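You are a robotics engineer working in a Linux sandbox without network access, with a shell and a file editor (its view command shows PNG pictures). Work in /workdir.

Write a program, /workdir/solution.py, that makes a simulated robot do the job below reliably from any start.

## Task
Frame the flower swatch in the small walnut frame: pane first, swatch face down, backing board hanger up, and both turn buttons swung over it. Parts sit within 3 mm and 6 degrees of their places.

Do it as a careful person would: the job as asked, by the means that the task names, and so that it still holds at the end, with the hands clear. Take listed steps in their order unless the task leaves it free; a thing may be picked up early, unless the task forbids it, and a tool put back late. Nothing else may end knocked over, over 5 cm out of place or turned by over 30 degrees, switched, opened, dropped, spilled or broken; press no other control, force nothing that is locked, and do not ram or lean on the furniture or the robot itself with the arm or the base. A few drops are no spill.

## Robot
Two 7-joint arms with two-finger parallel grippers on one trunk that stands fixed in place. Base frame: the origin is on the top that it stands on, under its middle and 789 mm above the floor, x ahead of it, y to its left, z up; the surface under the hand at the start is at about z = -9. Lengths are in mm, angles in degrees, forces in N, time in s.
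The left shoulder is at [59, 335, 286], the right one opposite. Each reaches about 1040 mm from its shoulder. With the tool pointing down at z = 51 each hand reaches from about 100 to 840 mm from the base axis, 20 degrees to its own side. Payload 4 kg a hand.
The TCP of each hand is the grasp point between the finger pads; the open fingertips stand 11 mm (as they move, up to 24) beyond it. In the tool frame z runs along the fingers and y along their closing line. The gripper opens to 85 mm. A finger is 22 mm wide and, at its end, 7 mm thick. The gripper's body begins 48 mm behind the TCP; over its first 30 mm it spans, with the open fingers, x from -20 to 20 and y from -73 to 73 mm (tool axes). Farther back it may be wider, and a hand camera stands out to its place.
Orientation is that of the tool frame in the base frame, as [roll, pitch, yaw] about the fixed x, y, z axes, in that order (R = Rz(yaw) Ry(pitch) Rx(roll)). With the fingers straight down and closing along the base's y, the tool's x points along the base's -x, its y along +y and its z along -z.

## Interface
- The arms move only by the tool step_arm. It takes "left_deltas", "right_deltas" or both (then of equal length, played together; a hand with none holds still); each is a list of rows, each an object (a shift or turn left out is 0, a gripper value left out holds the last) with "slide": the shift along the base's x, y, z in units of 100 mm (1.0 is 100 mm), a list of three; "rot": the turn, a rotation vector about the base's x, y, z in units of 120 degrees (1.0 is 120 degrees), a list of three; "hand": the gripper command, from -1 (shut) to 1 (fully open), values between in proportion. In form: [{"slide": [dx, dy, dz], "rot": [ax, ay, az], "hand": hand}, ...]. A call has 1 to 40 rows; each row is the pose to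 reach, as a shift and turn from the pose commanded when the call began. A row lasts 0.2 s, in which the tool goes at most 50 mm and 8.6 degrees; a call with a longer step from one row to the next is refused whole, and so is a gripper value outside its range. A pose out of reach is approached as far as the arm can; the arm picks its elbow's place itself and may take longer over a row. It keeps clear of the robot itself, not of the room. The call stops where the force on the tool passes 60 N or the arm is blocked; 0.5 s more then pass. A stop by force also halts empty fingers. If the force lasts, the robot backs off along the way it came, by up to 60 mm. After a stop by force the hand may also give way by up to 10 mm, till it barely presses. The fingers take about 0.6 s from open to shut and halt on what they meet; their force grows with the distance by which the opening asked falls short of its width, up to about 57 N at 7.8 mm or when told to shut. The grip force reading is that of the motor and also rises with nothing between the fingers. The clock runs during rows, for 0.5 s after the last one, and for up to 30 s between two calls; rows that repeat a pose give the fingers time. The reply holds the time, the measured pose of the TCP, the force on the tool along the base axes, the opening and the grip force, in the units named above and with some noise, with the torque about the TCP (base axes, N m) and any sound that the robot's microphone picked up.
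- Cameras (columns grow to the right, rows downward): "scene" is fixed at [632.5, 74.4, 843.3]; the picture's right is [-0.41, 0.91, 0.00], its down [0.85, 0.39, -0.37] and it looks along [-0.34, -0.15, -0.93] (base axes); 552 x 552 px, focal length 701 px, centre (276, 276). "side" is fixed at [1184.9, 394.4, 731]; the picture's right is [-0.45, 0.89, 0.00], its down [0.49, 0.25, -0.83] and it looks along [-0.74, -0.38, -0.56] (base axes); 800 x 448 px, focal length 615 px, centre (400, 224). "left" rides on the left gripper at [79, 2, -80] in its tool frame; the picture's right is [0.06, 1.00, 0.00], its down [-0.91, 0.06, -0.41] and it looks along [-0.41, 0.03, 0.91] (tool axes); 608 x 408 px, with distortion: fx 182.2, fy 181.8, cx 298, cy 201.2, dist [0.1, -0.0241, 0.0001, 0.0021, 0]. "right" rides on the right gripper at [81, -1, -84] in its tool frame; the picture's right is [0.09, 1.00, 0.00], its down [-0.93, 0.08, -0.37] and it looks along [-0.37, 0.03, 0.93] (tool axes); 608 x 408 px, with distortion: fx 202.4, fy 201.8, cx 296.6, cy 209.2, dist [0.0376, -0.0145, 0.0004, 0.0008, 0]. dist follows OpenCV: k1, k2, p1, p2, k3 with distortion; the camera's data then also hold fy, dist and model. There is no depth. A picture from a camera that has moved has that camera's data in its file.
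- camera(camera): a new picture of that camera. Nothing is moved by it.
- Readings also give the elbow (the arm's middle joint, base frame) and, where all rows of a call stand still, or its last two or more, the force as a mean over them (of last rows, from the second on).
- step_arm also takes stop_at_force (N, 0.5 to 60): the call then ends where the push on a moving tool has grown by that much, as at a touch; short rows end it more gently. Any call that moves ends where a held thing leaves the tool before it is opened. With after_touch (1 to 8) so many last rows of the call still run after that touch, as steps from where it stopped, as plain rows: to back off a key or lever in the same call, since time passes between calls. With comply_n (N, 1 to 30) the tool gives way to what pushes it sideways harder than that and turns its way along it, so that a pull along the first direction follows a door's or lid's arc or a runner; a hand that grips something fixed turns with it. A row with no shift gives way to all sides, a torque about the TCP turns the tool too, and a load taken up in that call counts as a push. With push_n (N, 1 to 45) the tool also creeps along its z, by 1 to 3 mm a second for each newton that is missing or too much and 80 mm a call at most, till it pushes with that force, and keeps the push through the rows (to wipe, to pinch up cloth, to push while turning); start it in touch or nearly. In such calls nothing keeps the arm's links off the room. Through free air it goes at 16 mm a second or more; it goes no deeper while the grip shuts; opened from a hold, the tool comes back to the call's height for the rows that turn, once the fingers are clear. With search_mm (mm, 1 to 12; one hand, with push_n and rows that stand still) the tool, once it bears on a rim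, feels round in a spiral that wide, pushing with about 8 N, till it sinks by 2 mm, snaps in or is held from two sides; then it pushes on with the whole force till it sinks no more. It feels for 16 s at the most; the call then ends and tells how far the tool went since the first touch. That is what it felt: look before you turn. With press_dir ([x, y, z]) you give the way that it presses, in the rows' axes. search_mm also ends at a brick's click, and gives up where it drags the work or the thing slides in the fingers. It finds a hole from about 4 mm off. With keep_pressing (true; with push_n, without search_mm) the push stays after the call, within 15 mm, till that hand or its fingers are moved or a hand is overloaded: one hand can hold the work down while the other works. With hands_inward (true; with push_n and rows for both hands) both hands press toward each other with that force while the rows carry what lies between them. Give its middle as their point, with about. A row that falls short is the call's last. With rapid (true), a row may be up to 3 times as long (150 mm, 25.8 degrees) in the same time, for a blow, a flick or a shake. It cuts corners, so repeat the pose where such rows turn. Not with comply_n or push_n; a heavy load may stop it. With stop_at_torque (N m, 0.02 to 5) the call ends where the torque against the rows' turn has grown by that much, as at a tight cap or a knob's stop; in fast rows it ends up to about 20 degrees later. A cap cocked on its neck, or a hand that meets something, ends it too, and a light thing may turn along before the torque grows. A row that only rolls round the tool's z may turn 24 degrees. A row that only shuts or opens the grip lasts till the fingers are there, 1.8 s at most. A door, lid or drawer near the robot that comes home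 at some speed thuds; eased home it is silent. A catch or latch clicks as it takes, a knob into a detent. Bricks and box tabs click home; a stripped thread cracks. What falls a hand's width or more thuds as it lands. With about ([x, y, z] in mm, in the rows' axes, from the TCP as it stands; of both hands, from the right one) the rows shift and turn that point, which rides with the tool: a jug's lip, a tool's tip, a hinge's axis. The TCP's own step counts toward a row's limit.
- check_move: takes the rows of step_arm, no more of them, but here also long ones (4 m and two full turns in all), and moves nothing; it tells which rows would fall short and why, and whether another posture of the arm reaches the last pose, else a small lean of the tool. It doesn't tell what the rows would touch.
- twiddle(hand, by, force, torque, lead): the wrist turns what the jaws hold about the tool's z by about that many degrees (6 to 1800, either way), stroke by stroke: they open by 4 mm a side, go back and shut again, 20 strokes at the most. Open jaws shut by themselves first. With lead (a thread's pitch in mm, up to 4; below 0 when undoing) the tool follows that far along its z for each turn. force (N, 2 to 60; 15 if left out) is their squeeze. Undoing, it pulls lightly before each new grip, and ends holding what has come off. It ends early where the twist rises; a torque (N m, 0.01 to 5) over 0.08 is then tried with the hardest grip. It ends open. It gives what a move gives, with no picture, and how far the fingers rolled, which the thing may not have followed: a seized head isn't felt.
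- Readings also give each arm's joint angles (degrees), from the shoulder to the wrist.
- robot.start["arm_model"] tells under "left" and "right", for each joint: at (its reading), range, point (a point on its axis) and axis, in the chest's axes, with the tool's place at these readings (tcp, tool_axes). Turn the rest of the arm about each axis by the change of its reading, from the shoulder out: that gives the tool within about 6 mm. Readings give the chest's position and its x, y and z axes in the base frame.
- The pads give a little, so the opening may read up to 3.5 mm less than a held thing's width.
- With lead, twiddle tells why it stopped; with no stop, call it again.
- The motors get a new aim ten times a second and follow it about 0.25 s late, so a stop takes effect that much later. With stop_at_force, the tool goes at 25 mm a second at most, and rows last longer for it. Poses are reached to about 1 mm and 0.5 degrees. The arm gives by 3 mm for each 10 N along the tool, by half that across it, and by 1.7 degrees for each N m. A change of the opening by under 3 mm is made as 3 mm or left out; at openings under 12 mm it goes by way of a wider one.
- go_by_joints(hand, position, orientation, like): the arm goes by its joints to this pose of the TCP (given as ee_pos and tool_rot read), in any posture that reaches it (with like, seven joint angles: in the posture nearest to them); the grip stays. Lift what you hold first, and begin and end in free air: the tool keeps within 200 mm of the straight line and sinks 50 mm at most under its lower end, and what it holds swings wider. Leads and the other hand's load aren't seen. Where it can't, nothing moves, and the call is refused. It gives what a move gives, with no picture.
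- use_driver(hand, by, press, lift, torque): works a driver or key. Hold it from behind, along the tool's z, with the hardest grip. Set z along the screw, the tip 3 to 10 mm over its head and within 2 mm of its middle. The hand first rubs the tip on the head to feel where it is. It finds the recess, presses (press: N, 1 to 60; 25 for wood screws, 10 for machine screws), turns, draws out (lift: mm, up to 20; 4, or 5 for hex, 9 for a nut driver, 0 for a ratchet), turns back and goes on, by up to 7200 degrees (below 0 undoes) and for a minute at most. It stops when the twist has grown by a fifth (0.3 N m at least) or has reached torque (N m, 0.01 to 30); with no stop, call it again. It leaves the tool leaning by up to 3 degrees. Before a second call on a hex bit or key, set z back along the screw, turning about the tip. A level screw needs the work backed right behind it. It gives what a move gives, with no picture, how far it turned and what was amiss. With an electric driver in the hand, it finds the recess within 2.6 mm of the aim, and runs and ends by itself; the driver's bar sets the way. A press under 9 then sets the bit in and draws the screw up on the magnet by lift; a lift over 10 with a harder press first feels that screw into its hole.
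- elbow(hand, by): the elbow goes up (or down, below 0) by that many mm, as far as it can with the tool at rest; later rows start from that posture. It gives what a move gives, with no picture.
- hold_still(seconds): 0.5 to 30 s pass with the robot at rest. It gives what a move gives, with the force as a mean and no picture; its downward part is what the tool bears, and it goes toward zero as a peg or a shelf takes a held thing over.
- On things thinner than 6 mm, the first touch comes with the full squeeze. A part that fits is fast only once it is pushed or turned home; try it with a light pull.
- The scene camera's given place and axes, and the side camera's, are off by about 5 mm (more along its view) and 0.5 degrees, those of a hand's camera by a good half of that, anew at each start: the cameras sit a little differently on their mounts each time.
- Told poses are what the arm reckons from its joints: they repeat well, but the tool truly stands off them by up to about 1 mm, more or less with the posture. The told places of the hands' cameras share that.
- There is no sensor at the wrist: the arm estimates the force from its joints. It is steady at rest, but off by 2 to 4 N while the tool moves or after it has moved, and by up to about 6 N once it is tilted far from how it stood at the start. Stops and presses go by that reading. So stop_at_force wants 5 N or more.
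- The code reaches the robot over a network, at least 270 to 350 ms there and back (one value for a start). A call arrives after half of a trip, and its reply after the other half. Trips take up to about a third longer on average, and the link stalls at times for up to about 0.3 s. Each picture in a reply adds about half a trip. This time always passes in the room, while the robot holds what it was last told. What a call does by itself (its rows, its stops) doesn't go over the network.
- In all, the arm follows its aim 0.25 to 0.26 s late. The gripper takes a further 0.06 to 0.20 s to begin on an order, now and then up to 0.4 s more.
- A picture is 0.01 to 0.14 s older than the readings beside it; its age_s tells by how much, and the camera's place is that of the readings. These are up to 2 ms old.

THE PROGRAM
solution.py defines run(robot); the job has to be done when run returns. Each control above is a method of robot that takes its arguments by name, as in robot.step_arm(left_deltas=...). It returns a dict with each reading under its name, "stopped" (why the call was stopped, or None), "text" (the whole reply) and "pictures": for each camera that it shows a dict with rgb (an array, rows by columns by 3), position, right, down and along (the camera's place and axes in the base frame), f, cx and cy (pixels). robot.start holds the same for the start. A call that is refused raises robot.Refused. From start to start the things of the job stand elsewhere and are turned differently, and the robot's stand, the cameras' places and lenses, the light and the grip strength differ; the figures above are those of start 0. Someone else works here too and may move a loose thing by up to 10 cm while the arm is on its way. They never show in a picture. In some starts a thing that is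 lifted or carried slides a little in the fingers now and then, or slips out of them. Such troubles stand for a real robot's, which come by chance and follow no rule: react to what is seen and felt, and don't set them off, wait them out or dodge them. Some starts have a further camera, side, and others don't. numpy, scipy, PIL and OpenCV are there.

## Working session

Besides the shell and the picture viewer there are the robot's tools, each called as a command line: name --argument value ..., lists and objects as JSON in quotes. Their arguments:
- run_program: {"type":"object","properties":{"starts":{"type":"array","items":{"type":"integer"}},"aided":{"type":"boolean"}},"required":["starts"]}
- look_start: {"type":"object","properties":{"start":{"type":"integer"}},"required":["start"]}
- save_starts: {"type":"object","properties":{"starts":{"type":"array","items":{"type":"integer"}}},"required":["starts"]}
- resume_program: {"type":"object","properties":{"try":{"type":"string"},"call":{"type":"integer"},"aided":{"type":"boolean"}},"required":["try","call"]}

Start 0 reads:
time_s: 0.0
left_ee_pos: [420.7, 184.2, 254.7]
left_tool_rot: [179.9, 0.0, 179.9]
left_force: [0.0, 0.0, 0.0]
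left_moment: [0.0, 0.0, 0.0]
left_opening: 85.1
left_grasp_force: 0.0
left_joint angles: [-9.7, 19.0, -41.9, 99.1, 13.7, 67.1, 144.1]
left_elbow: [189.0, 358.9, 685.0]
right_ee_pos: [415.8, -195.3, 270.8]
right_tool_rot: [179.9, 0.0, -179.9]
right_force: [0.0, 0.0, 0.0]
right_moment: [0.0, 0.0, 0.0]
right_opening: 85.1
right_grasp_force: 0.0
right_joint angles: [-20.4, 20.0, -54.8, 98.4, 17.2, 70.5, 141.6]
right_elbow: [187.1, -386.1, 683.0]
chest position: [-0.1, -0.0, 285.8]
chest axes: [[1.0, 0.0004, 0.0], [-0.0004, 1.0, 0.0], [0.0, 0.0, 1.0]]
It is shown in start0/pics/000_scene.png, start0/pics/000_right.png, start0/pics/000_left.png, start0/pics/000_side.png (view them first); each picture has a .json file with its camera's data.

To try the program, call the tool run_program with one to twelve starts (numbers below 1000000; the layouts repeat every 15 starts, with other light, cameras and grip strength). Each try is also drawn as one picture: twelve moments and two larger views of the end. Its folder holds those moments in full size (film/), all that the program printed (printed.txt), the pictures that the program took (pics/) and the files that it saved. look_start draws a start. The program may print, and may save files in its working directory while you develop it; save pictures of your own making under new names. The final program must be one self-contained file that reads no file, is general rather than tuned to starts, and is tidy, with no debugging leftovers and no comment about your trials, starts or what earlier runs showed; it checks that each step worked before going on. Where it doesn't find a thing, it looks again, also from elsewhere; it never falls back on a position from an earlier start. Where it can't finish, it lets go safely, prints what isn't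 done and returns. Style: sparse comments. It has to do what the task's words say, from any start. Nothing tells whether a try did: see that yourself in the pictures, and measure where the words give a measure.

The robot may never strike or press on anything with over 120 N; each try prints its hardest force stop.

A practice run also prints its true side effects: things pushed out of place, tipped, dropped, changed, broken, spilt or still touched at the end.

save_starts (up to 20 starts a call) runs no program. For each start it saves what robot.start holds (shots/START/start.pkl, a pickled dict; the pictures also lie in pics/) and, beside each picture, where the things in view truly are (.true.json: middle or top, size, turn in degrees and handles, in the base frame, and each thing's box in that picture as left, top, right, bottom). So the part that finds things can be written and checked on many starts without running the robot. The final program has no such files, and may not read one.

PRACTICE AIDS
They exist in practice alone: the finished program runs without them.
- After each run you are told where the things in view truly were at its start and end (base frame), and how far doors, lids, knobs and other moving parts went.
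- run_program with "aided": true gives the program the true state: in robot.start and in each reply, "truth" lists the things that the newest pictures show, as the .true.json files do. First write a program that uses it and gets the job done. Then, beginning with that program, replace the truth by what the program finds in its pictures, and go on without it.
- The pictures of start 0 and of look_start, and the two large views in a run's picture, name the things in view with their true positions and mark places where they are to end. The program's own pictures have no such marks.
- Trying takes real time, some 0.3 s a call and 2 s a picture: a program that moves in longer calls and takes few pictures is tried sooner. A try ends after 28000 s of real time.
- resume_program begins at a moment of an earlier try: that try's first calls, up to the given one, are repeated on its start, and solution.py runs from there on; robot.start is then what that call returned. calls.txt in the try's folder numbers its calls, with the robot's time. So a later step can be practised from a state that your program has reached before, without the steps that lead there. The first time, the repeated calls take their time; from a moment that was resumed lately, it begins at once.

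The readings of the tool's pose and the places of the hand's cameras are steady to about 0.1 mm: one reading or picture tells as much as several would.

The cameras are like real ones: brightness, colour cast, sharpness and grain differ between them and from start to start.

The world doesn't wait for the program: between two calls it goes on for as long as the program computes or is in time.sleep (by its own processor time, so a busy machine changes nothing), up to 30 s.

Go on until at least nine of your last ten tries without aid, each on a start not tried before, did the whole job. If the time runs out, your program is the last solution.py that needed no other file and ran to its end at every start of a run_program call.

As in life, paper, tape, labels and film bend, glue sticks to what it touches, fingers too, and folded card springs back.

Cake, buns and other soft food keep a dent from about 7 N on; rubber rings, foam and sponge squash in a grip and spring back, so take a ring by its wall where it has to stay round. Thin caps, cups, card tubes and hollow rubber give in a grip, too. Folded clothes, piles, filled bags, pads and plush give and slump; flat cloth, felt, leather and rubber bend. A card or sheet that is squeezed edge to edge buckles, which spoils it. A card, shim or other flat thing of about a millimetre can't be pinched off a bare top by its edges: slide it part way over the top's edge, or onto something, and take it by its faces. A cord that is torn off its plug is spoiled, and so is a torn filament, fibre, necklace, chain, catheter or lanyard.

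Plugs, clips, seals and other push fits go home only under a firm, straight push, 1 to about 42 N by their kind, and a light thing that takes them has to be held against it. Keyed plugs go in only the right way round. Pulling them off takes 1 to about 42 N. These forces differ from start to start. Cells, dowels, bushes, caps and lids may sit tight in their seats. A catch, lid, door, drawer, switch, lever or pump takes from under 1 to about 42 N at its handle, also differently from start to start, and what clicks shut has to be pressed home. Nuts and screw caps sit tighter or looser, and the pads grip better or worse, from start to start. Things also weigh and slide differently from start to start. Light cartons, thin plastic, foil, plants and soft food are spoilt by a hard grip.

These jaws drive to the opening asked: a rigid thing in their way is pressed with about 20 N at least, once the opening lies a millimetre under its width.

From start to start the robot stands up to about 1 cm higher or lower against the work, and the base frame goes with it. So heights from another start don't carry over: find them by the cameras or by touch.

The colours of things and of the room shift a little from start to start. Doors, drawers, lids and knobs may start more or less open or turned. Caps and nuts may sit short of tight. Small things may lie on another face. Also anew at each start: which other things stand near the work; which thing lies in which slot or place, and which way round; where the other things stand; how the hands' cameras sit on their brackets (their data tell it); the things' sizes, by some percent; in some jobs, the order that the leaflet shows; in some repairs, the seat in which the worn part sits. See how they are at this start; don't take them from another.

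```bash
cd /workdir; ls -laR . | head -50; cat start0/pics/*.json; nproc; python3 -c "import cv2,scipy,numpy;print(cv2.__version__,scipy.__version__,numpy.__version__)"
```

```text
.:
total 16
drwxr-xr-x  4 agent agent 4096 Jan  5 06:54 .
drwxr-xr-x 22 root  root  4096 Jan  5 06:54 ..
drwxr-xr-x  2 agent agent 4096 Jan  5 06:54 pics
drwxr-xr-x  3 agent agent 4096 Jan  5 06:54 start0

./pics:
total 8
drwxr-xr-x 2 agent agent 4096 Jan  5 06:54 .
drwxr-xr-x 4 agent agent 4096 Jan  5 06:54 ..

./start0:
total 12
drwxr-xr-x 3 agent agent 4096 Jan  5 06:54 .
drwxr-xr-x 4 agent agent 4096 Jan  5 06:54 ..
drwxr-xr-x 2 agent agent 4096 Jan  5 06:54 pics

./start0/pics:
total 1812
drwxr-xr-x 2 agent agent   4096 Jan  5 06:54 .
drwxr-xr-x 3 agent agent   4096 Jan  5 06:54 ..
-rw-r--r-- 1 agent agent    269 Jan  1  1970 000_left.json
-rw-r--r-- 1 agent agent 352671 Jan  1  1970 000_left.png
-rw-r--r-- 1 agent agent    274 Jan  1  1970 000_right.json
-rw-r--r-- 1 agent agent 414305 Jan  1  1970 000_right.png
-rw-r--r-- 1 agent agent    194 Jan  1  1970 000_scene.json
-rw-r--r-- 1 agent agent 449374 Jan  1  1970 000_scene.png
-rw-r--r-- 1 agent agent    195 Jan  1  1970 000_side.json
-rw-r--r-- 1 agent agent 605492 Jan  1  1970 000_side.png
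{"position": [341.2, 186.7, 333.6], "right": [-0.061, 0.9981, 0.0046], "down": [0.9089, 0.0536, 0.4138], "along": [0.4127, 0.0295, -0.9103], "f": 182.2, "cx": 298.0, "cy": 201.2, "fy": 181.8, "dist": [0.1, -0.0241, 0.0001, 0.0021, 0], "model": "radial", "age_s": 0.032}{"position": [334.5, -196.9, 354.4], "right": [-0.0868, 0.9962, 0.0035], "down": [0.9263, 0.0795, 0.3683], "along": [0.3667, 0.0352, -0.9297], "f": 202.4, "cx": 296.6, "cy": 209.2, "fy": 201.8, "dist": [0.0376, -0.0145, 0.0004, 0.0008, 0], "model": "radial", "age_s": 0.029}{"position": [632.5, 74.4, 843.3], "right": [-0.4148, 0.9099, 0.0], "down": [0.8454, 0.3854, -0.3698], "along": [-0.3365, -0.1534, -0.9291], "f": 700.8, "cx": 276.0, "cy": 276.0, "age_s": 0.086}{"position": [1184.9, 394.4, 731.0], "right": [-0.4531, 0.8915, 0.0], "down": [0.495, 0.2516, -0.8316], "along": [-0.7414, -0.3768, -0.5553], "f": 615.4, "cx": 400.0, "cy": 224.0, "age_s": 0.096}2
4.12.0 1.16.1 2.3.5
```

View /workdir/start0/pics/000_scene.png

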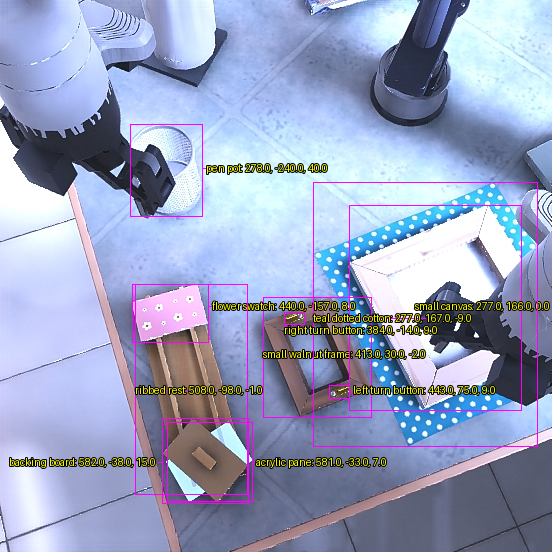

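View /workdir/start0/pics/000_right.png

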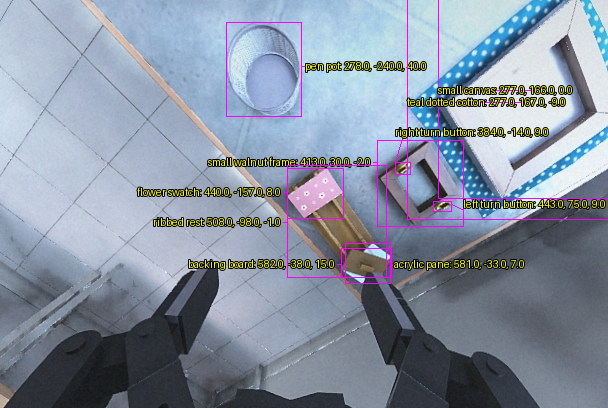

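View /workdir/start0/pics/000_left.png

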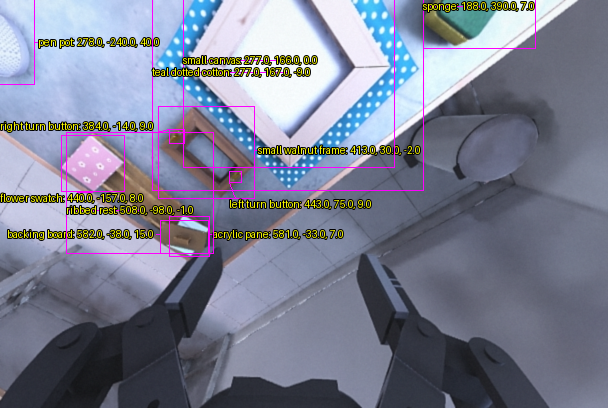

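View /workdir/start0/pics/000_side.png

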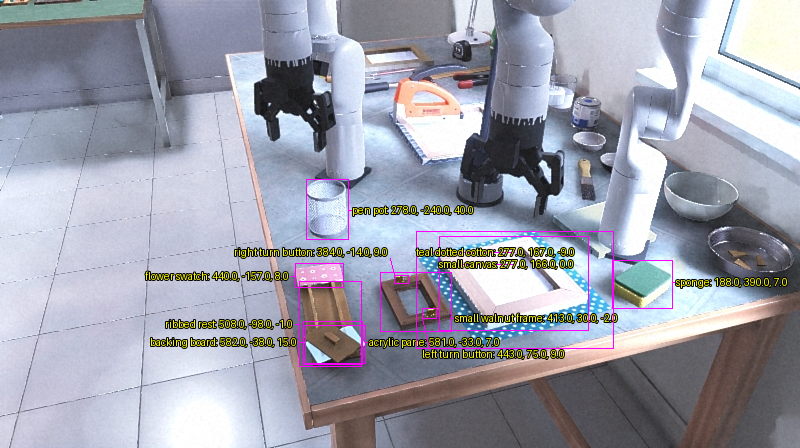

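save_starts --starts '[0,1,2,3,4,5,6,7,8,9,10,11,12,13,14,15,16,17,18,19]'

```text
shots/0: start.pkl, pics/000_scene.true.json, pics/000_right.true.json, pics/000_left.true.json, pics/000_side.true.json
shots/1: start.pkl, pics/000_scene.true.json, pics/000_right.true.json, pics/000_left.true.json, pics/000_side.true.json
shots/2: start.pkl, pics/000_scene.true.json, pics/000_right.true.json, pics/000_left.true.json, pics/000_side.true.json
shots/3: start.pkl, pics/000_scene.true.json, pics/000_right.true.json, pics/000_left.true.json, pics/000_side.true.json
shots/4: start.pkl, pics/000_scene.true.json, pics/000_right.true.json, pics/000_left.true.json, pics/000_side.true.json
shots/5: start.pkl, pics/000_scene.true.json, pics/000_right.true.json, pics/000_left.true.json, pics/000_side.true.json
shots/6: start.pkl, pics/000_scene.true.json, pics/000_right.true.json, pics/000_left.true.json, pics/000_side.true.json
shots/7: start.pkl, pics/000_scene.true.json, pics/000_right.true.json, pics/000_left.true.json, pics/000_side.true.json
shots/8: start.pkl, pics/000_scene.true.json, pics/000_right.true.json, pics/000_left.true.json, pics/000_side.true.json
shots/9: start.pkl, pics/000_scene.true.json, pics/000_right.true.json, pics/000_left.true.json, pics/000_side.true.json
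shots/10: start.pkl, pics/000_scene.true.json, pics/000_right.true.json, pics/000_left.true.json, pics/000_side.true.json
shots/11: start.pkl, pics/000_scene.true.json, pics/000_right.true.json, pics/000_left.true.json, pics/000_side.true.json
shots/12: start.pkl, pics/000_scene.true.json, pics/000_right.true.json, pics/000_left.true.json, pics/000_side.true.json
shots/13: start.pkl, pics/000_scene.true.json, pics/000_right.true.json, pics/000_left.true.json, pics/000_side.true.json
shots/14: start.pkl, pics/000_scene.true.json, pics/000_right.true.json, pics/000_left.true.json, pics/000_side.true.json
shots/15: start.pkl, pics/000_scene.true.json, pics/000_right.true.json, pics/000_left.true.json, pics/000_side.true.json
shots/16: start.pkl, pics/000_scene.true.json, pics/000_right.true.json, pics/000_left.true.json, pics/000_side.true.json
shots/17: start.pkl, pics/000_scene.true.json, pics/000_right.true.json, pics/000_left.true.json, pics/000_side.true.json
shots/18: start.pkl, pics/000_scene.true.json, pics/000_right.true.json, pics/000_left.true.json, pics/000_side.true.json
shots/19: start.pkl, pics/000_scene.true.json, pics/000_right.true.json, pics/000_left.true.json, pics/000_side.true.json
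```

```bash
cd /workdir; ls shots/0 shots/0/pics; python3 -m json.tool shots/0/pics/000_scene.true.json | tr -d ' \n' | sed 's/{/\n{/g'; python3 -c "
import pickle
d=pickle.load(open('shots/0/start.pkl','rb'))
for k,v in d.items():
    if k!='pictures': print(k,v)
for k,v in d['pictures'].items(): print(k,{a:(b if a!='rgb' else b.shape) for a,b in v.items()})
"
```

```text
shots/0:
pics
start.pkl

shots/0/pics:
000_left.json
000_left.png
000_left.true.json
000_right.json
000_right.png
000_right.true.json
000_scene.json
000_scene.png
000_scene.true.json
000_side.json
000_side.png
000_side.true.json

{"time_s":0.0,"things":[
{"name":"smallwalnutframe","centre":[413.0,30.0,-2.0],"size":[124.0,93.0,13.0],"yaw":-134.0,"tilt":0,"foot_top_z":[-9.0,4.0],"box":[263,297,371,417]},
{"name":"acrylicpane","centre":[581.0,-33.0,7.0],"size":[85.0,53.0,2.0],"yaw":-33.0,"tilt":0,"foot_top_z":[6.0,8.0],"box":[167,422,252,501]},
{"name":"flowerswatch","centre":[440.0,-157.0,8.0],"size":[85.0,53.0,3.0],"yaw":131.0,"tilt":0,"foot_top_z":[7.0,9.0],"box":[132,284,208,342]},
{"name":"backingboard","centre":[582.0,-38.0,15.0],"size":[85.0,53.0,14.0],"yaw":75.0,"tilt":0,"foot_top_z":[8.0,22.0],"box":[162,418,248,503]},
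{"name":"leftturnbutton","centre":[443.0,75.0,9.0],"moves":"turns","axis":[0.0,0.0,1.0],"pivot":[450.0,68.0,5.0],"now":0.0,"shut_open":[90.0,0.0],"box":[329,385,349,398]},
{"name":"penpot","centre":[278.0,-240.0,40.0],"size":[80.0,80.0,98.0],"yaw":163.0,"tilt":0,"foot_top_z":[-9.0,89.0],"box":[130,124,202,216]},
{"name":"smallcanvas","centre":[277.0,166.0,0.0],"size":[203.0,203.0,17.0],"yaw":48.0,"tilt":0,"foot_top_z":[-8.0,9.0],"box":[349,205,521,410]},
{"name":"tealdottedcotton","centre":[277.0,167.0,-9.0],"corners":[[269.0,357.0,-9.0],[87.0,157.0,-8.0],[287.0,-27.0,-9.0],[469.0,173.0,-9.0]],"top_z":-8.0,"own_corners":[[287.0,-27.0,-9.0],[469.0,173.0,-9.0],[269.0,357.0,-9.0],[87.0,157.0,-8.0]],"lies_open":1.0,"box":[313,182,537,446]},
{"name":"ribbedrest","centre":[508.0,-98.0,-1.0],"size":[246.0,79.0,15.0],"yaw":41.0,"tilt":0,"foot_top_z":[-9.0,7.0],"box":[135,284,247,494]},
{"name":"rightturnbutton","centre":[384.0,-14.0,9.0],"moves":"turns","axis":[0.0,0.0,1.0],"pivot":[376.0,-7.0,5.0],"now":0.0,"shut_open":[90.0,0.0],"box":[284,312,304,324]},
{"name":"sponge","centre":[188.0,390.0,7.0],"corners":[[160.0,436.0,8.0],[135.0,381.0,-6.0],[217.0,345.0,-6.0],[241.0,400.0,-6.0]],"top_z":23.0}]}stopped None
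text time_s: 0.0
left_ee_pos: [420.7, 184.2, 254.7]
left_tool_rot: [179.9, 0.0, 179.9]
left_force: [0.0, 0.0, 0.0]
left_moment: [0.0, 0.0, 0.0]
left_opening: 85.1
left_grasp_force: 0.0
left_joint angles: [-9.7, 19.0, -41.9, 99.1, 13.7, 67.1, 144.1]
left_elbow: [189.0, 358.9, 685.0]
right_ee_pos: [415.8, -195.3, 270.8]
right_tool_rot: [179.9, 0.0, -179.9]
right_force: [0.0, 0.0, 0.0]
right_moment: [0.0, 0.0, 0.0]
right_opening: 85.1
right_grasp_force: 0.0
right_joint angles: [-20.4, 20.0, -54.8, 98.4, 17.2, 70.5, 141.6]
right_elbow: [187.1, -386.1, 683.0]
chest position: [-0.1, -0.0, 285.8]
chest axes: [[1.0, 0.0004, 0.0], [-0.0004, 1.0, 0.0], [0.0, 0.0, 1.0]]
time_s 0.0
left_ee_pos [420.7, 184.2, 254.7]
left_tool_rot [179.9, 0.0, 179.9]
left_force [0.0, 0.0, 0.0]
left_moment [0.0, 0.0, 0.0]
left_opening 85.1
left_grasp_force 0.0
left_joint angles [-9.7, 19.0, -41.9, 99.1, 13.7, 67.1, 144.1]
left_elbow [189.0, 358.9, 685.0]
right_ee_pos [415.8, -195.3, 270.8]
right_tool_rot [179.9, 0.0, -179.9]
right_force [0.0, 0.0, 0.0]
right_moment [0.0, 0.0, 0.0]
right_opening 85.1
right_grasp_force 0.0
right_joint angles [-20.4, 20.0, -54.8, 98.4, 17.2, 70.5, 141.6]
right_elbow [187.1, -386.1, 683.0]
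chest position [-0.1, -0.0, 285.8]
chest axes [[1.0, 0.0004, 0.0], [-0.0004, 1.0, 0.0], [0.0, 0.0, 1.0]]
arm_model {'left': {'at': [-9.73, 18.95, -41.9, 99.14, 13.72, 67.14, 144.09], 'range': [[-175.0, 175.0], [-126.0, 126.0], [-175.0, 175.0], [2.0, 145.0], [-175.0, 175.0], [-117.0, 117.0], [-175.0, 175.0]], 'point': [[60.0, 330.0, -128.3], [59.1, 335.3, 0.0], [125.4, 353.1, 199.0], [189.6, 359.3, 399.4], [341.8, 241.2, 319.7], [420.7, 183.7, 278.5], [420.7, 183.8, 111.0]], 'axis': [[0.0, 0.0, -1.0], [-0.169, 0.9856, 0.0], [0.3202, 0.0549, 0.9458], [0.4968, 0.8403, -0.2169], [0.7456, -0.5411, -0.389], [0.588, 0.8089, 0.0017], [0.0006, 0.0017, -1.0]], 'slides': [False, False, False, False, False, False, False], 'tcp': [420.7, 184.1, -31.0], 'tool_axes': [[-1.0, 0.0019, -0.0006], [0.0019, 1.0, 0.0017], [0.0006, 0.0017, -1.0]]}, 'right': {'at': [-20.4, 19.98, -54.78, 98.41, 17.19, 70.51, 141.57], 'range': [[-175.0, 175.0], [-126.0, 126.0], [-175.0, 175.0], [2.0, 145.0], [-175.0, 175.0], [-117.0, 117.0], [-175.0, 175.0]], 'point': [[60.0, -330.0, -128.3], [58.1, -335.0, 0.0], [123.3, -366.1, 197.8], [187.3, -386.0, 397.3], [337.7, -258.3, 329.7], [415.7, -195.9, 294.5], [415.7, -195.6, 127.1]], 'axis': [[0.0, 0.0, 1.0], [0.3487, 0.9373, 0.0], [-0.3202, 0.1191, -0.9398], [-0.5185, 0.8082, 0.2791], [-0.7375, -0.5879, 0.3324], [-0.6233, 0.782, 0.0004], [-0.0007, -0.001, 1.0]], 'slides': [False, False, False, False, False, False, False], 'tcp': [415.8, -195.4, -15.0], 'tool_axes': [[-1.0, -0.0021, -0.0007], [-0.0021, 1.0, 0.001], [0.0007, 0.001, -1.0]]}}
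scene {'position': array([632.5,  74.4, 843.3]), 'right': array([-0.4148,  0.9099,  0.    ]), 'down': array([ 0.8454,  0.3854, -0.3698]), 'along': array([-0.3365, -0.1534, -0.9291]), 'f': 700.8, 'cx': 276.0, 'cy': 276.0, 'age_s': 0.086, 'rgb': (552, 552, 3)}
right {'position': array([ 334.5, -196.9,  354.4]), 'right': array([-0.0868,  0.9962,  0.0035]), 'down': array([0.9263, 0.0795, 0.3683]), 'along': array([ 0.3667,  0.0352, -0.9297]), 'f': 202.4, 'cx': 296.6, 'cy': 209.2, 'fy': 201.8, 'dist': array([ 0.0376, -0.0145,  0.0004,  0.0008,  0.    ]), 'model': 'radial', 'age_s': 0.029, 'rgb': (408, 608, 3)}
left {'position': array([341.2, 186.7, 333.6]), 'right': array([-0.061 ,  0.9981,  0.0046]), 'down': array([0.9089, 0.0536, 0.4138]), 'along': array([ 0.4127,  0.0295, -0.9103]), 'f': 182.2, 'cx': 298.0, 'cy': 201.2, 'fy': 181.8, 'dist': array([ 0.1   , -0.0241,  0.0001,  0.0021,  0.    ]), 'model': 'radial', 'age_s': 0.032, 'rgb': (408, 608, 3)}
side {'position': array([1184.9,  394.4,  731. ]), 'right': array([-0.4531,  0.8915,  0.    ]), 'down': array([ 0.495 ,  0.2516, -0.8316]), 'along': array([-0.7414, -0.3768, -0.5553]), 'f': 615.4, 'cx': 400.0, 'cy': 224.0, 'age_s': 0.096, 'rgb': (448, 800, 3)}
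```

```bash
cd /workdir; cat > tab.py <<'E'
import json,pickle,numpy as np,cv2,sys
ims=[]
for s in range(20):
    d=pickle.load(open(f'shots/{s}/start.pkl','rb'))
    T={}
    for c in d['pictures']:
        for t in json.load(open(f'shots/{s}/pics/000_{c}.true.json'))['things']: T[t['name']]=t
    print(s,list(d['pictures']),d['left_ee_pos'],d['right_ee_pos'],d['pictures']['scene']['position'],d['pictures']['scene']['f'],d['pictures']['left']['f'],d['pictures']['right']['f'])
    for n,t in T.items():
        if any(k in n for k in ['frame','pane','swatch','board','button','rest']):
            print('    ',n,t['centre'],t.get('size',''),t.get('yaw',''),t.get('tilt',''),t.get('foot_top_z',''),t.get('pivot',''),t.get('now',''),t.get('shut_open',''))
    print('     others',[(n,t['centre']) for n,t in T.items() if not any(k in n for k in ['frame','pane','swatch','board','button','rest'])])
    ims.append(d['pictures']['scene']['rgb'])
for k in range(0,20,6):
    L=ims[k:k+6]
    L+= [L[0]*0]*(6-len(L))
    cv2.imwrite(f'/tmp/m{k}.png',np.vstack([np.hstack(L[:3]),np.hstack(L[3:])])[...,::-1])
E
python3 tab.py
```

```text
0 ['scene', 'right', 'left', 'side'] [420.7, 184.2, 254.7] [415.8, -195.3, 270.8] [632.5  74.4 843.3] 700.8 182.2 202.4
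     small walnut frame [413.0, 30.0, -2.0] [124.0, 93.0, 13.0] -134.0 0 [-9.0, 4.0]   
     acrylic pane [581.0, -33.0, 7.0] [85.0, 53.0, 2.0] -33.0 0 [6.0, 8.0]   
     flower swatch [440.0, -157.0, 8.0] [85.0, 53.0, 3.0] 131.0 0 [7.0, 9.0]   
     backing board [582.0, -38.0, 15.0] [85.0, 53.0, 14.0] 75.0 0 [8.0, 22.0]   
     left turn button [443.0, 75.0, 9.0]     [450.0, 68.0, 5.0] 0.0 [90.0, 0.0]
     ribbed rest [508.0, -98.0, -1.0] [246.0, 79.0, 15.0] 41.0 0 [-9.0, 7.0]   
     right turn button [384.0, -14.0, 9.0]     [376.0, -7.0, 5.0] 0.0 [90.0, 0.0]
     others [('pen pot', [278.0, -240.0, 40.0]), ('small canvas', [277.0, 166.0, 0.0]), ('teal dotted cotton', [277.0, 167.0, -9.0]), ('sponge', [188.0, 390.0, 7.0])]
1 ['scene', 'right', 'left', 'side'] [444.4, 118.5, 264.9] [499.0, -215.1, 260.0] [ 56.4 -31.2 843.1] 621.5 168.3 199.9
     small walnut frame [399.0, -21.0, 1.0] [127.0, 95.0, 14.0] -127.0 0 [-5.0, 8.0]   
     acrylic pane [553.0, -7.0, 11.0] [86.0, 54.0, 2.0] -25.0 0 [10.0, 12.0]   
     flower swatch [456.0, -144.0, 12.0] [86.0, 54.0, 3.0] 146.0 0 [10.0, 13.0]   
     backing board [345.0, 71.0, 2.0] [86.0, 54.0, 14.0] 46.0 1 [-5.0, 10.0]   
     left turn button [423.0, 28.0, 13.0]     [431.0, 22.0, 8.0] 0.0 [90.0, 0.0]
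     ribbed rest [502.0, -76.0, 2.0] [224.0, 79.0, 15.0] 56.0 0 [-5.0, 10.0]   
     right turn button [375.0, -70.0, 13.0]     [367.0, -64.0, 8.0] 0.0 [90.0, 0.0]
     others [('pen pot', [285.0, -262.0, 44.0]), ('small canvas', [259.0, 178.0, 3.0]), ('teal dotted cotton', [259.0, 179.0, -5.0])]
2 ['scene', 'right', 'left', 'side'] [442.5, 124.0, 325.8] [449.0, -307.1, 263.2] [426.   74.9 898.7] 758.3 205.0 201.9
     small walnut frame [385.0, -15.0, 7.0] [128.0, 95.0, 14.0] 39.0 0 [0.0, 14.0]   
     acrylic pane [494.0, -95.0, 18.0] [87.0, 55.0, 2.0] -48.0 0 [17.0, 19.0]   
     flower swatch [341.0, -183.0, 19.0] [87.0, 55.0, 3.0] 120.0 0 [17.0, 20.0]   
     backing board [358.0, -21.0, 22.0] [87.0, 55.0, 14.0] -19.0 2 [13.0, 31.0]   
     ribbed rest [419.0, -137.0, 9.0] [245.0, 76.0, 17.0] 30.0 0 [0.0, 17.0]   
     right turn button [421.0, 27.0, 19.0]     [428.0, 19.0, 14.0] 0.0 [90.0, 0.0]
     left turn button [350.0, -57.0, 19.0]     [343.0, -49.0, 14.0] 0.0 [90.0, 0.0]
     others [('small canvas', [202.0, 159.0, 8.0]), ('teal dotted cotton', [203.0, 160.0, 0.0])]
3 ['scene', 'right', 'left', 'side'] [511.5, 182.7, 247.2] [488.8, -236.9, 267.0] [302.4 -41.9 982.3] 758.3 169.9 204.8
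     small walnut frame [286.0, -50.0, 5.0] [128.0, 95.0, 14.0] 63.0 0 [-2.0, 12.0]   
     acrylic pane [530.0, -29.0, 14.0] [87.0, 55.0, 2.0] 127.0 0 [13.0, 15.0]   
     flower swatch [377.0, -141.0, 15.0] [87.0, 55.0, 3.0] 127.0 0 [13.0, 16.0]   
     backing board [492.0, 18.0, 16.0] [87.0, 55.0, 14.0] 37.0 24 [-2.0, 33.0]   
     ribbed rest [452.0, -84.0, 6.0] [259.0, 75.0, 15.0] 37.0 0 [-2.0, 13.0]   
     left turn button [271.0, -103.0, 17.0]     [261.0, -98.0, 12.0] 0.0 [90.0, 0.0]
     right turn button [301.0, 4.0, 17.0]     [311.0, -1.0, 12.0] 0.0 [90.0, 0.0]
     others [('pen pot', [230.0, -286.0, 47.0]), ('small canvas', [215.0, 177.0, 6.0]), ('teal dotted cotton', [215.0, 178.0, -2.0])]
4 ['scene', 'right', 'left', 'side'] [543.1, -20.6, 329.9] [484.5, -551.8, 268.6] [ 353.3 -228.8 1011.9] 758.3 233.5 197.8
     small walnut frame [357.0, -182.0, 3.0] [118.0, 88.0, 13.0] 18.0 0 [-3.0, 9.0]   
     acrylic pane [378.0, -309.0, 15.0] [80.0, 51.0, 2.0] 103.0 0 [14.0, 16.0]   
     flower swatch [213.0, -302.0, 15.0] [80.0, 51.0, 3.0] 88.0 0 [14.0, 17.0]   
     backing board [378.0, -226.0, 18.0] [80.0, 51.0, 13.0] 85.0 6 [7.0, 30.0]   
     right turn button [401.0, -157.0, 14.0]     [404.0, -166.0, 9.0] 0.0 [90.0, 0.0]
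     ribbed rest [297.0, -305.0, 5.0] [231.0, 76.0, 17.0] -2.0 0 [-3.0, 14.0]   
     left turn button [312.0, -206.0, 14.0]     [309.0, -197.0, 9.0] 0.0 [90.0, 0.0]
     others [('small canvas', [262.0, 22.0, 5.0]), ('teal dotted cotton', [263.0, 23.0, -3.0])]
5 ['scene', 'right', 'left', 'side'] [543.5, -5.3, 292.5] [474.8, -409.7, 310.0] [ 657.6 -221.   893.7] 729.4 227.0 170.4
     small walnut frame [359.0, -95.0, 6.0] [127.0, 95.0, 14.0] 39.0 0 [-1.0, 13.0]   
     acrylic pane [496.0, -143.0, 15.0] [87.0, 55.0, 2.0] 132.0 0 [14.0, 16.0]   
     flower swatch [346.0, -237.0, 15.0] [87.0, 55.0, 3.0] 122.0 0 [14.0, 17.0]   
     backing board [420.0, -222.0, 22.0] [87.0, 55.0, 14.0] -150.0 2 [14.0, 31.0]   
     right turn button [394.0, -52.0, 18.0]     [401.0, -61.0, 13.0] 0.0 [90.0, 0.0]
     ribbed rest [424.0, -189.0, 6.0] [248.0, 87.0, 15.0] 32.0 0 [-1.0, 14.0]   
     left turn button [323.0, -137.0, 18.0]     [317.0, -129.0, 13.0] 0.0 [90.0, 0.0]
     others [('pen pot', [248.0, -332.0, 48.0]), ('small canvas', [255.0, 106.0, 8.0]), ('teal dotted cotton', [255.0, 107.0, -1.0])]
6 ['scene', 'right', 'left', 'side'] [543.0, -7.6, 307.2] [458.0, -507.7, 283.7] [ 332.8 -136.6  981. ] 685.9 176.2 208.3
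     small walnut frame [373.0, -105.0, 5.0] [132.0, 99.0, 14.0] 29.0 0 [-2.0, 13.0]   
     acrylic pane [457.0, -243.0, 17.0] [90.0, 57.0, 2.0] 102.0 0 [15.0, 18.0]   
     flower swatch [272.0, -273.0, 17.0] [90.0, 57.0, 3.0] 100.0 0 [15.0, 19.0]   
     backing board [200.0, -326.0, 6.0] [90.0, 57.0, 15.0] 106.0 0 [-2.0, 13.0]   
     right turn button [416.0, -67.0, 18.0]     [422.0, -77.0, 13.0] 0.0 [90.0, 0.0]
     left turn button [329.0, -142.0, 18.0]     [323.0, -132.0, 13.0] 0.0 [90.0, 0.0]
     ribbed rest [362.0, -257.0, 7.0] [249.0, 80.0, 17.0] 10.0 0 [-2.0, 15.0]   
     others [('small canvas', [245.0, 78.0, 7.0]), ('teal dotted cotton', [246.0, 79.0, -1.0])]
7 ['scene', 'right', 'left', 'side'] [563.2, 333.2, 272.5] [447.9, -104.5, 322.9] [170.4  29.5 894.7] 688.2 204.1 165.3
     small walnut frame [424.0, 17.0, 3.0] [122.0, 91.0, 13.0] -105.0 0 [-4.0, 10.0]   
     acrylic pane [603.0, 111.0, 12.0] [84.0, 52.0, 2.0] -28.0 0 [11.0, 13.0]   
     flower swatch [525.0, -36.0, 13.0] [84.0, 52.0, 3.0] 153.0 0 [11.0, 14.0]   
     backing board [554.0, 124.0, 18.0] [84.0, 52.0, 14.0] 139.0 19 [-4.0, 39.0]   
     right turn button [420.0, -36.0, 14.0]     [410.0, -33.0, 10.0] 0.0 [90.0, 0.0]
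     left turn button [428.0, 69.0, 14.0]     [437.0, 67.0, 10.0] 0.0 [90.0, 0.0]
     ribbed rest [562.0, 37.0, 4.0] [225.0, 74.0, 15.0] 63.0 0 [-4.0, 11.0]   
     others [('small canvas', [251.0, 196.0, 5.0]), ('teal dotted cotton', [251.0, 197.0, -3.0])]
8 ['scene', 'right', 'left', 'side'] [427.9, 168.6, 310.3] [428.3, -167.2, 311.1] [ 149.7 -170.5  877.1] 690.0 166.6 168.2
     small walnut frame [365.0, 24.0, 6.0] [123.0, 92.0, 13.0] 36.0 0 [-1.0, 13.0]   
     acrylic pane [561.0, -3.0, 18.0] [84.0, 53.0, 2.0] -58.0 0 [17.0, 19.0]   
     flower swatch [416.0, -90.0, 18.0] [84.0, 53.0, 3.0] 122.0 0 [17.0, 19.0]   
     backing board [295.0, 14.0, 19.0] [84.0, 53.0, 14.0] -92.0 17 [-1.0, 39.0]   
     right turn button [402.0, 63.0, 17.0]     [408.0, 55.0, 13.0] 0.0 [90.0, 0.0]
     ribbed rest [486.0, -46.0, 8.0] [225.0, 76.0, 17.0] 32.0 0 [-1.0, 17.0]   
     left turn button [329.0, -15.0, 17.0]     [323.0, -6.0, 13.0] 0.0 [90.0, 0.0]
     others [('pen pot', [279.0, -212.0, 48.0]), ('small canvas', [246.0, 189.0, 8.0]), ('teal dotted cotton', [246.0, 190.0, 0.0])]
9 ['scene', 'right', 'left', 'side'] [453.4, -78.1, 313.6] [422.1, -463.6, 337.9] [ 188.6 -125.5  922.8] 527.2 181.4 217.1
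     small walnut frame [250.0, -216.0, 1.0] [129.0, 96.0, 14.0] 10.0 0 [-6.0, 8.0]   
     acrylic pane [459.0, -295.0, 12.0] [88.0, 55.0, 2.0] -67.0 0 [11.0, 13.0]   
     flower swatch [284.0, -325.0, 12.0] [88.0, 55.0, 3.0] 100.0 0 [11.0, 14.0]   
     backing board [199.0, -377.0, 1.0] [88.0, 55.0, 14.0] -96.0 0 [-6.0, 8.0]   
     right turn button [302.0, -196.0, 13.0]     [304.0, -207.0, 8.0] 0.0 [90.0, 0.0]
     ribbed rest [373.0, -309.0, 2.0] [247.0, 77.0, 17.0] 10.0 0 [-6.0, 11.0]   
     left turn button [198.0, -235.0, 13.0]     [196.0, -225.0, 8.0] 0.0 [90.0, 0.0]
     others [('glue bottle', [439.0, -120.0, 82.0]), ('small canvas', [277.0, 17.0, 3.0]), ('teal dotted cotton', [277.0, 17.0, -6.0])]
10 ['scene', 'right', 'left', 'side'] [541.1, 50.3, 290.5] [528.2, -356.9, 253.3] [ 583.6 -191.3  927. ] 750.8 226.7 183.3
     small walnut frame [341.0, -26.0, 5.0] [129.0, 97.0, 14.0] 33.0 0 [-2.0, 12.0]   
     acrylic pane [466.0, -104.0, 15.0] [88.0, 55.0, 2.0] 118.0 0 [14.0, 16.0]   
     flower swatch [308.0, -184.0, 15.0] [88.0, 55.0, 3.0] 117.0 0 [14.0, 17.0]   
     backing board [431.0, -151.0, 22.0] [88.0, 55.0, 14.0] 47.0 2 [14.0, 31.0]   
     right turn button [382.0, 13.0, 17.0]     [387.0, 4.0, 13.0] 0.0 [90.0, 0.0]
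     ribbed rest [386.0, -144.0, 6.0] [240.0, 84.0, 15.0] 27.0 0 [-2.0, 14.0]   
     left turn button [301.0, -65.0, 17.0]     [295.0, -56.0, 13.0] 0.0 [90.0, 0.0]
     others []
11 ['scene', 'right', 'left', 'side'] [437.5, 142.1, 282.3] [432.8, -155.9, 260.5] [ 31.6 -77.2 842.9] 716.2 177.9 214.5
     small walnut frame [389.0, 51.0, 5.0] [118.0, 88.0, 13.0] 53.0 0 [-1.0, 12.0]   
     acrylic pane [503.0, -55.0, 17.0] [80.0, 51.0, 2.0] -57.0 0 [16.0, 18.0]   
     flower swatch [361.0, -154.0, 17.0] [80.0, 51.0, 3.0] 126.0 0 [16.0, 19.0]   
     backing board [407.0, 19.0, 18.0] [80.0, 51.0, 13.0] -104.0 0 [12.0, 25.0]   
     ribbed rest [430.0, -103.0, 7.0] [234.0, 85.0, 17.0] 36.0 0 [-1.0, 16.0]   
     right turn button [411.0, 97.0, 16.0]     [419.0, 91.0, 12.0] 0.0 [90.0, 0.0]
     left turn button [367.0, 5.0, 16.0]     [359.0, 11.0, 12.0] 0.0 [90.0, 0.0]
     others [('pen pot', [229.0, -254.0, 48.0]), ('small canvas', [229.0, 187.0, 8.0]), ('teal dotted cotton', [229.0, 187.0, -1.0])]
12 ['scene', 'right', 'left', 'side'] [375.8, -13.9, 239.2] [476.8, -538.6, 285.7] [ 3.207e+02 -6.000e-01  9.201e+02] 734.5 233.1 183.5
     small walnut frame [357.0, -200.0, -3.0] [125.0, 93.0, 14.0] 12.0 0 [-10.0, 4.0]   
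     acrylic pane [420.0, -307.0, 8.0] [85.0, 54.0, 2.0] -88.0 0 [7.0, 9.0]   
     flower swatch [231.0, -334.0, 9.0] [85.0, 54.0, 3.0] 98.0 0 [7.0, 10.0]   
     backing board [294.0, -170.0, 11.0] [85.0, 54.0, 14.0] 93.0 2 [2.0, 20.0]   
     right turn button [407.0, -180.0, 8.0]     [409.0, -190.0, 4.0] 0.0 [90.0, 0.0]
     left turn button [307.0, -221.0, 8.0]     [305.0, -211.0, 4.0] 0.0 [90.0, 0.0]
     ribbed rest [325.0, -322.0, -1.0] [258.0, 83.0, 17.0] 8.0 0 [-10.0, 7.0]   
     others [('small canvas', [260.0, 18.0, -1.0]), ('teal dotted cotton', [260.0, 19.0, -10.0]), ('sponge', [298.0, 302.0, 6.0])]
13 ['scene', 'right', 'left', 'side'] [452.0, -85.5, 241.9] [403.1, -480.1, 297.5] [133.6 -63.4 896.3] 583.8 172.2 230.9
     small walnut frame [308.0, -204.0, 5.0] [117.0, 87.0, 13.0] -22.0 0 [-2.0, 11.0]   
     acrylic pane [362.0, -340.0, 15.0] [80.0, 50.0, 2.0] -111.0 0 [14.0, 16.0]   
     flower swatch [189.0, -321.0, 15.0] [80.0, 50.0, 3.0] 84.0 0 [14.0, 17.0]   
     backing board [312.0, -285.0, 20.0] [80.0, 50.0, 13.0] -38.0 4 [11.0, 29.0]   
     right turn button [357.0, -213.0, 15.0]     [354.0, -222.0, 11.0] 0.0 [90.0, 0.0]
     left turn button [258.0, -194.0, 15.0]     [262.0, -185.0, 11.0] 0.0 [90.0, 0.0]
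     ribbed rest [276.0, -331.0, 6.0] [239.0, 83.0, 16.0] -6.0 0 [-2.0, 14.0]   
     others [('small canvas', [283.0, 20.0, 6.0]), ('teal dotted cotton', [284.0, 20.0, -1.0]), ('sponge', [392.0, 222.0, 15.0])]
14 ['scene', 'right', 'left', 'side'] [372.7, -52.2, 328.2] [443.3, -485.3, 284.7] [224.4 -62.6 916.1] 663.8 210.2 202.6
     small walnut frame [204.0, -288.0, 0.0] [118.0, 88.0, 13.0] -18.0 0 [-7.0, 6.0]   
     acrylic pane [362.0, -455.0, 9.0] [80.0, 50.0, 2.0] 104.0 0 [8.0, 10.0]   
     flower swatch [172.0, -457.0, 10.0] [80.0, 50.0, 3.0] 92.0 0 [8.0, 11.0]   
     backing board [234.0, -207.0, 14.0] [80.0, 50.0, 13.0] 27.0 2 [6.0, 22.0]   
     ribbed rest [266.0, -453.0, 1.0] [256.0, 84.0, 15.0] 2.0 0 [-7.0, 8.0]   
     right turn button [255.0, -294.0, 10.0]     [252.0, -303.0, 6.0] 0.0 [90.0, 0.0]
     left turn button [154.0, -282.0, 10.0]     [157.0, -273.0, 6.0] 0.0 [90.0, 0.0]
     others [('glue bottle', [406.0, -299.0, 80.0]), ('pen pot', [431.0, -66.0, 42.0]), ('teal dotted cotton', [294.0, -104.0, -7.0]), ('small canvas', [250.0, -67.0, 1.0]), ('sponge', [404.0, 142.0, 9.0])]
15 ['scene', 'right', 'left', 'side'] [439.7, 134.6, 310.7] [476.9, -261.4, 310.6] [289.2  68.2 874.5] 677.1 191.7 250.4
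     small walnut frame [413.0, 30.0, -2.0] [124.0, 93.0, 13.0] -134.0 0 [-9.0, 4.0]   
     acrylic pane [581.0, -33.0, 7.0] [85.0, 53.0, 2.0] -33.0 0 [6.0, 8.0]   
     flower swatch [440.0, -157.0, 8.0] [85.0, 53.0, 3.0] 131.0 0 [7.0, 9.0]   
     backing board [582.0, -38.0, 15.0] [85.0, 53.0, 14.0] 75.0 0 [8.0, 22.0]   
     left turn button [443.0, 75.0, 9.0]     [450.0, 68.0, 5.0] 0.0 [90.0, 0.0]
     right turn button [384.0, -14.0, 9.0]     [376.0, -7.0, 5.0] 0.0 [90.0, 0.0]
     ribbed rest [508.0, -98.0, -1.0] [246.0, 79.0, 15.0] 41.0 0 [-9.0, 7.0]   
     others [('pen pot', [278.0, -240.0, 40.0]), ('small canvas', [277.0, 166.0, 0.0]), ('teal dotted cotton', [277.0, 167.0, -9.0])]
16 ['scene', 'right', 'left', 'side'] [442.7, 124.3, 332.6] [424.3, -177.3, 308.5] [612.2 -49.5 858.7] 648.3 185.1 158.6
     small walnut frame [399.0, -21.0, 1.0] [127.0, 95.0, 14.0] -127.0 0 [-5.0, 8.0]   
     acrylic pane [553.0, -7.0, 11.0] [86.0, 54.0, 2.0] -25.0 0 [10.0, 12.0]   
     flower swatch [456.0, -144.0, 12.0] [86.0, 54.0, 3.0] 146.0 0 [10.0, 13.0]   
     backing board [346.0, 70.0, 2.0] [86.0, 54.0, 14.0] 46.0 1 [-5.0, 10.0]   
     right turn button [375.0, -70.0, 13.0]     [367.0, -64.0, 8.0] 0.0 [90.0, 0.0]
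     left turn button [423.0, 28.0, 13.0]     [431.0, 22.0, 8.0] 0.0 [90.0, 0.0]
     ribbed rest [502.0, -76.0, 2.0] [224.0, 79.0, 15.0] 56.0 0 [-5.0, 10.0]   
     others [('pen pot', [285.0, -262.0, 44.0]), ('small canvas', [259.0, 178.0, 3.0]), ('teal dotted cotton', [259.0, 179.0, -5.0])]
17 ['scene', 'right', 'left', 'side'] [444.2, 118.7, 239.4] [465.1, -281.4, 295.8] [208.  -54.5 879.7] 630.6 158.1 218.0
     small walnut frame [385.0, -15.0, 7.0] [128.0, 95.0, 14.0] 39.0 0 [0.0, 14.0]   
     acrylic pane [494.0, -95.0, 18.0] [87.0, 55.0, 2.0] -48.0 0 [17.0, 19.0]   
     flower swatch [341.0, -183.0, 19.0] [87.0, 55.0, 3.0] 120.0 0 [17.0, 20.0]   
     backing board [358.0, -21.0, 22.0] [87.0, 55.0, 14.0] -19.0 2 [13.0, 31.0]   
     right turn button [421.0, 27.0, 19.0]     [428.0, 19.0, 14.0] 0.0 [90.0, 0.0]
     left turn button [350.0, -57.0, 19.0]     [343.0, -49.0, 14.0] 0.0 [90.0, 0.0]
     ribbed rest [419.0, -137.0, 9.0] [245.0, 76.0, 17.0] 30.0 0 [0.0, 17.0]   
     others [('small canvas', [202.0, 159.0, 8.0]), ('teal dotted cotton', [203.0, 160.0, 0.0])]
18 ['scene', 'right', 'left', 'side'] [451.8, 88.3, 308.7] [476.7, -261.1, 295.8] [ 385.5 -157.2  956. ] 754.0 171.7 196.8
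     small walnut frame [286.0, -50.0, 5.0] [128.0, 95.0, 14.0] 63.0 0 [-2.0, 12.0]   
     acrylic pane [530.0, -29.0, 14.0] [87.0, 55.0, 2.0] 127.0 0 [13.0, 15.0]   
     flower swatch [377.0, -141.0, 15.0] [87.0, 55.0, 3.0] 127.0 0 [13.0, 16.0]   
     backing board [491.0, 18.0, 16.0] [87.0, 55.0, 14.0] 37.0 24 [-2.0, 33.0]   
     right turn button [301.0, 4.0, 17.0]     [311.0, -1.0, 12.0] 0.0 [90.0, 0.0]
     ribbed rest [452.0, -84.0, 6.0] [259.0, 75.0, 15.0] 37.0 0 [-2.0, 13.0]   
     left turn button [271.0, -103.0, 17.0]     [261.0, -98.0, 12.0] 0.0 [90.0, 0.0]
     others [('pen pot', [230.0, -286.0, 47.0]), ('small canvas', [215.0, 177.0, 6.0]), ('teal dotted cotton', [215.0, 178.0, -2.0])]
19 ['scene', 'right', 'left', 'side'] [541.8, -37.6, 308.9] [451.6, -609.8, 263.4] [264.4 -55.2 966.5] 758.3 243.5 209.7
     small walnut frame [357.0, -182.0, 3.0] [118.0, 88.0, 13.0] 18.0 0 [-3.0, 9.0]   
     acrylic pane [378.0, -309.0, 15.0] [80.0, 51.0, 2.0] 103.0 0 [14.0, 16.0]   
     flower swatch [213.0, -302.0, 15.0] [80.0, 51.0, 3.0] 88.0 0 [14.0, 17.0]   
     backing board [378.0, -226.0, 18.0] [80.0, 51.0, 13.0] 85.0 6 [7.0, 30.0]   
     right turn button [401.0, -157.0, 14.0]     [404.0, -166.0, 9.0] 0.0 [90.0, 0.0]
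     left turn button [312.0, -206.0, 14.0]     [309.0, -197.0, 9.0] 0.0 [90.0, 0.0]
     ribbed rest [297.0, -305.0, 5.0] [231.0, 76.0, 17.0] -2.0 0 [-3.0, 14.0]   
     others [('small canvas', [262.0, 22.0, 5.0]), ('teal dotted cotton', [263.0, 23.0, -3.0])]
```

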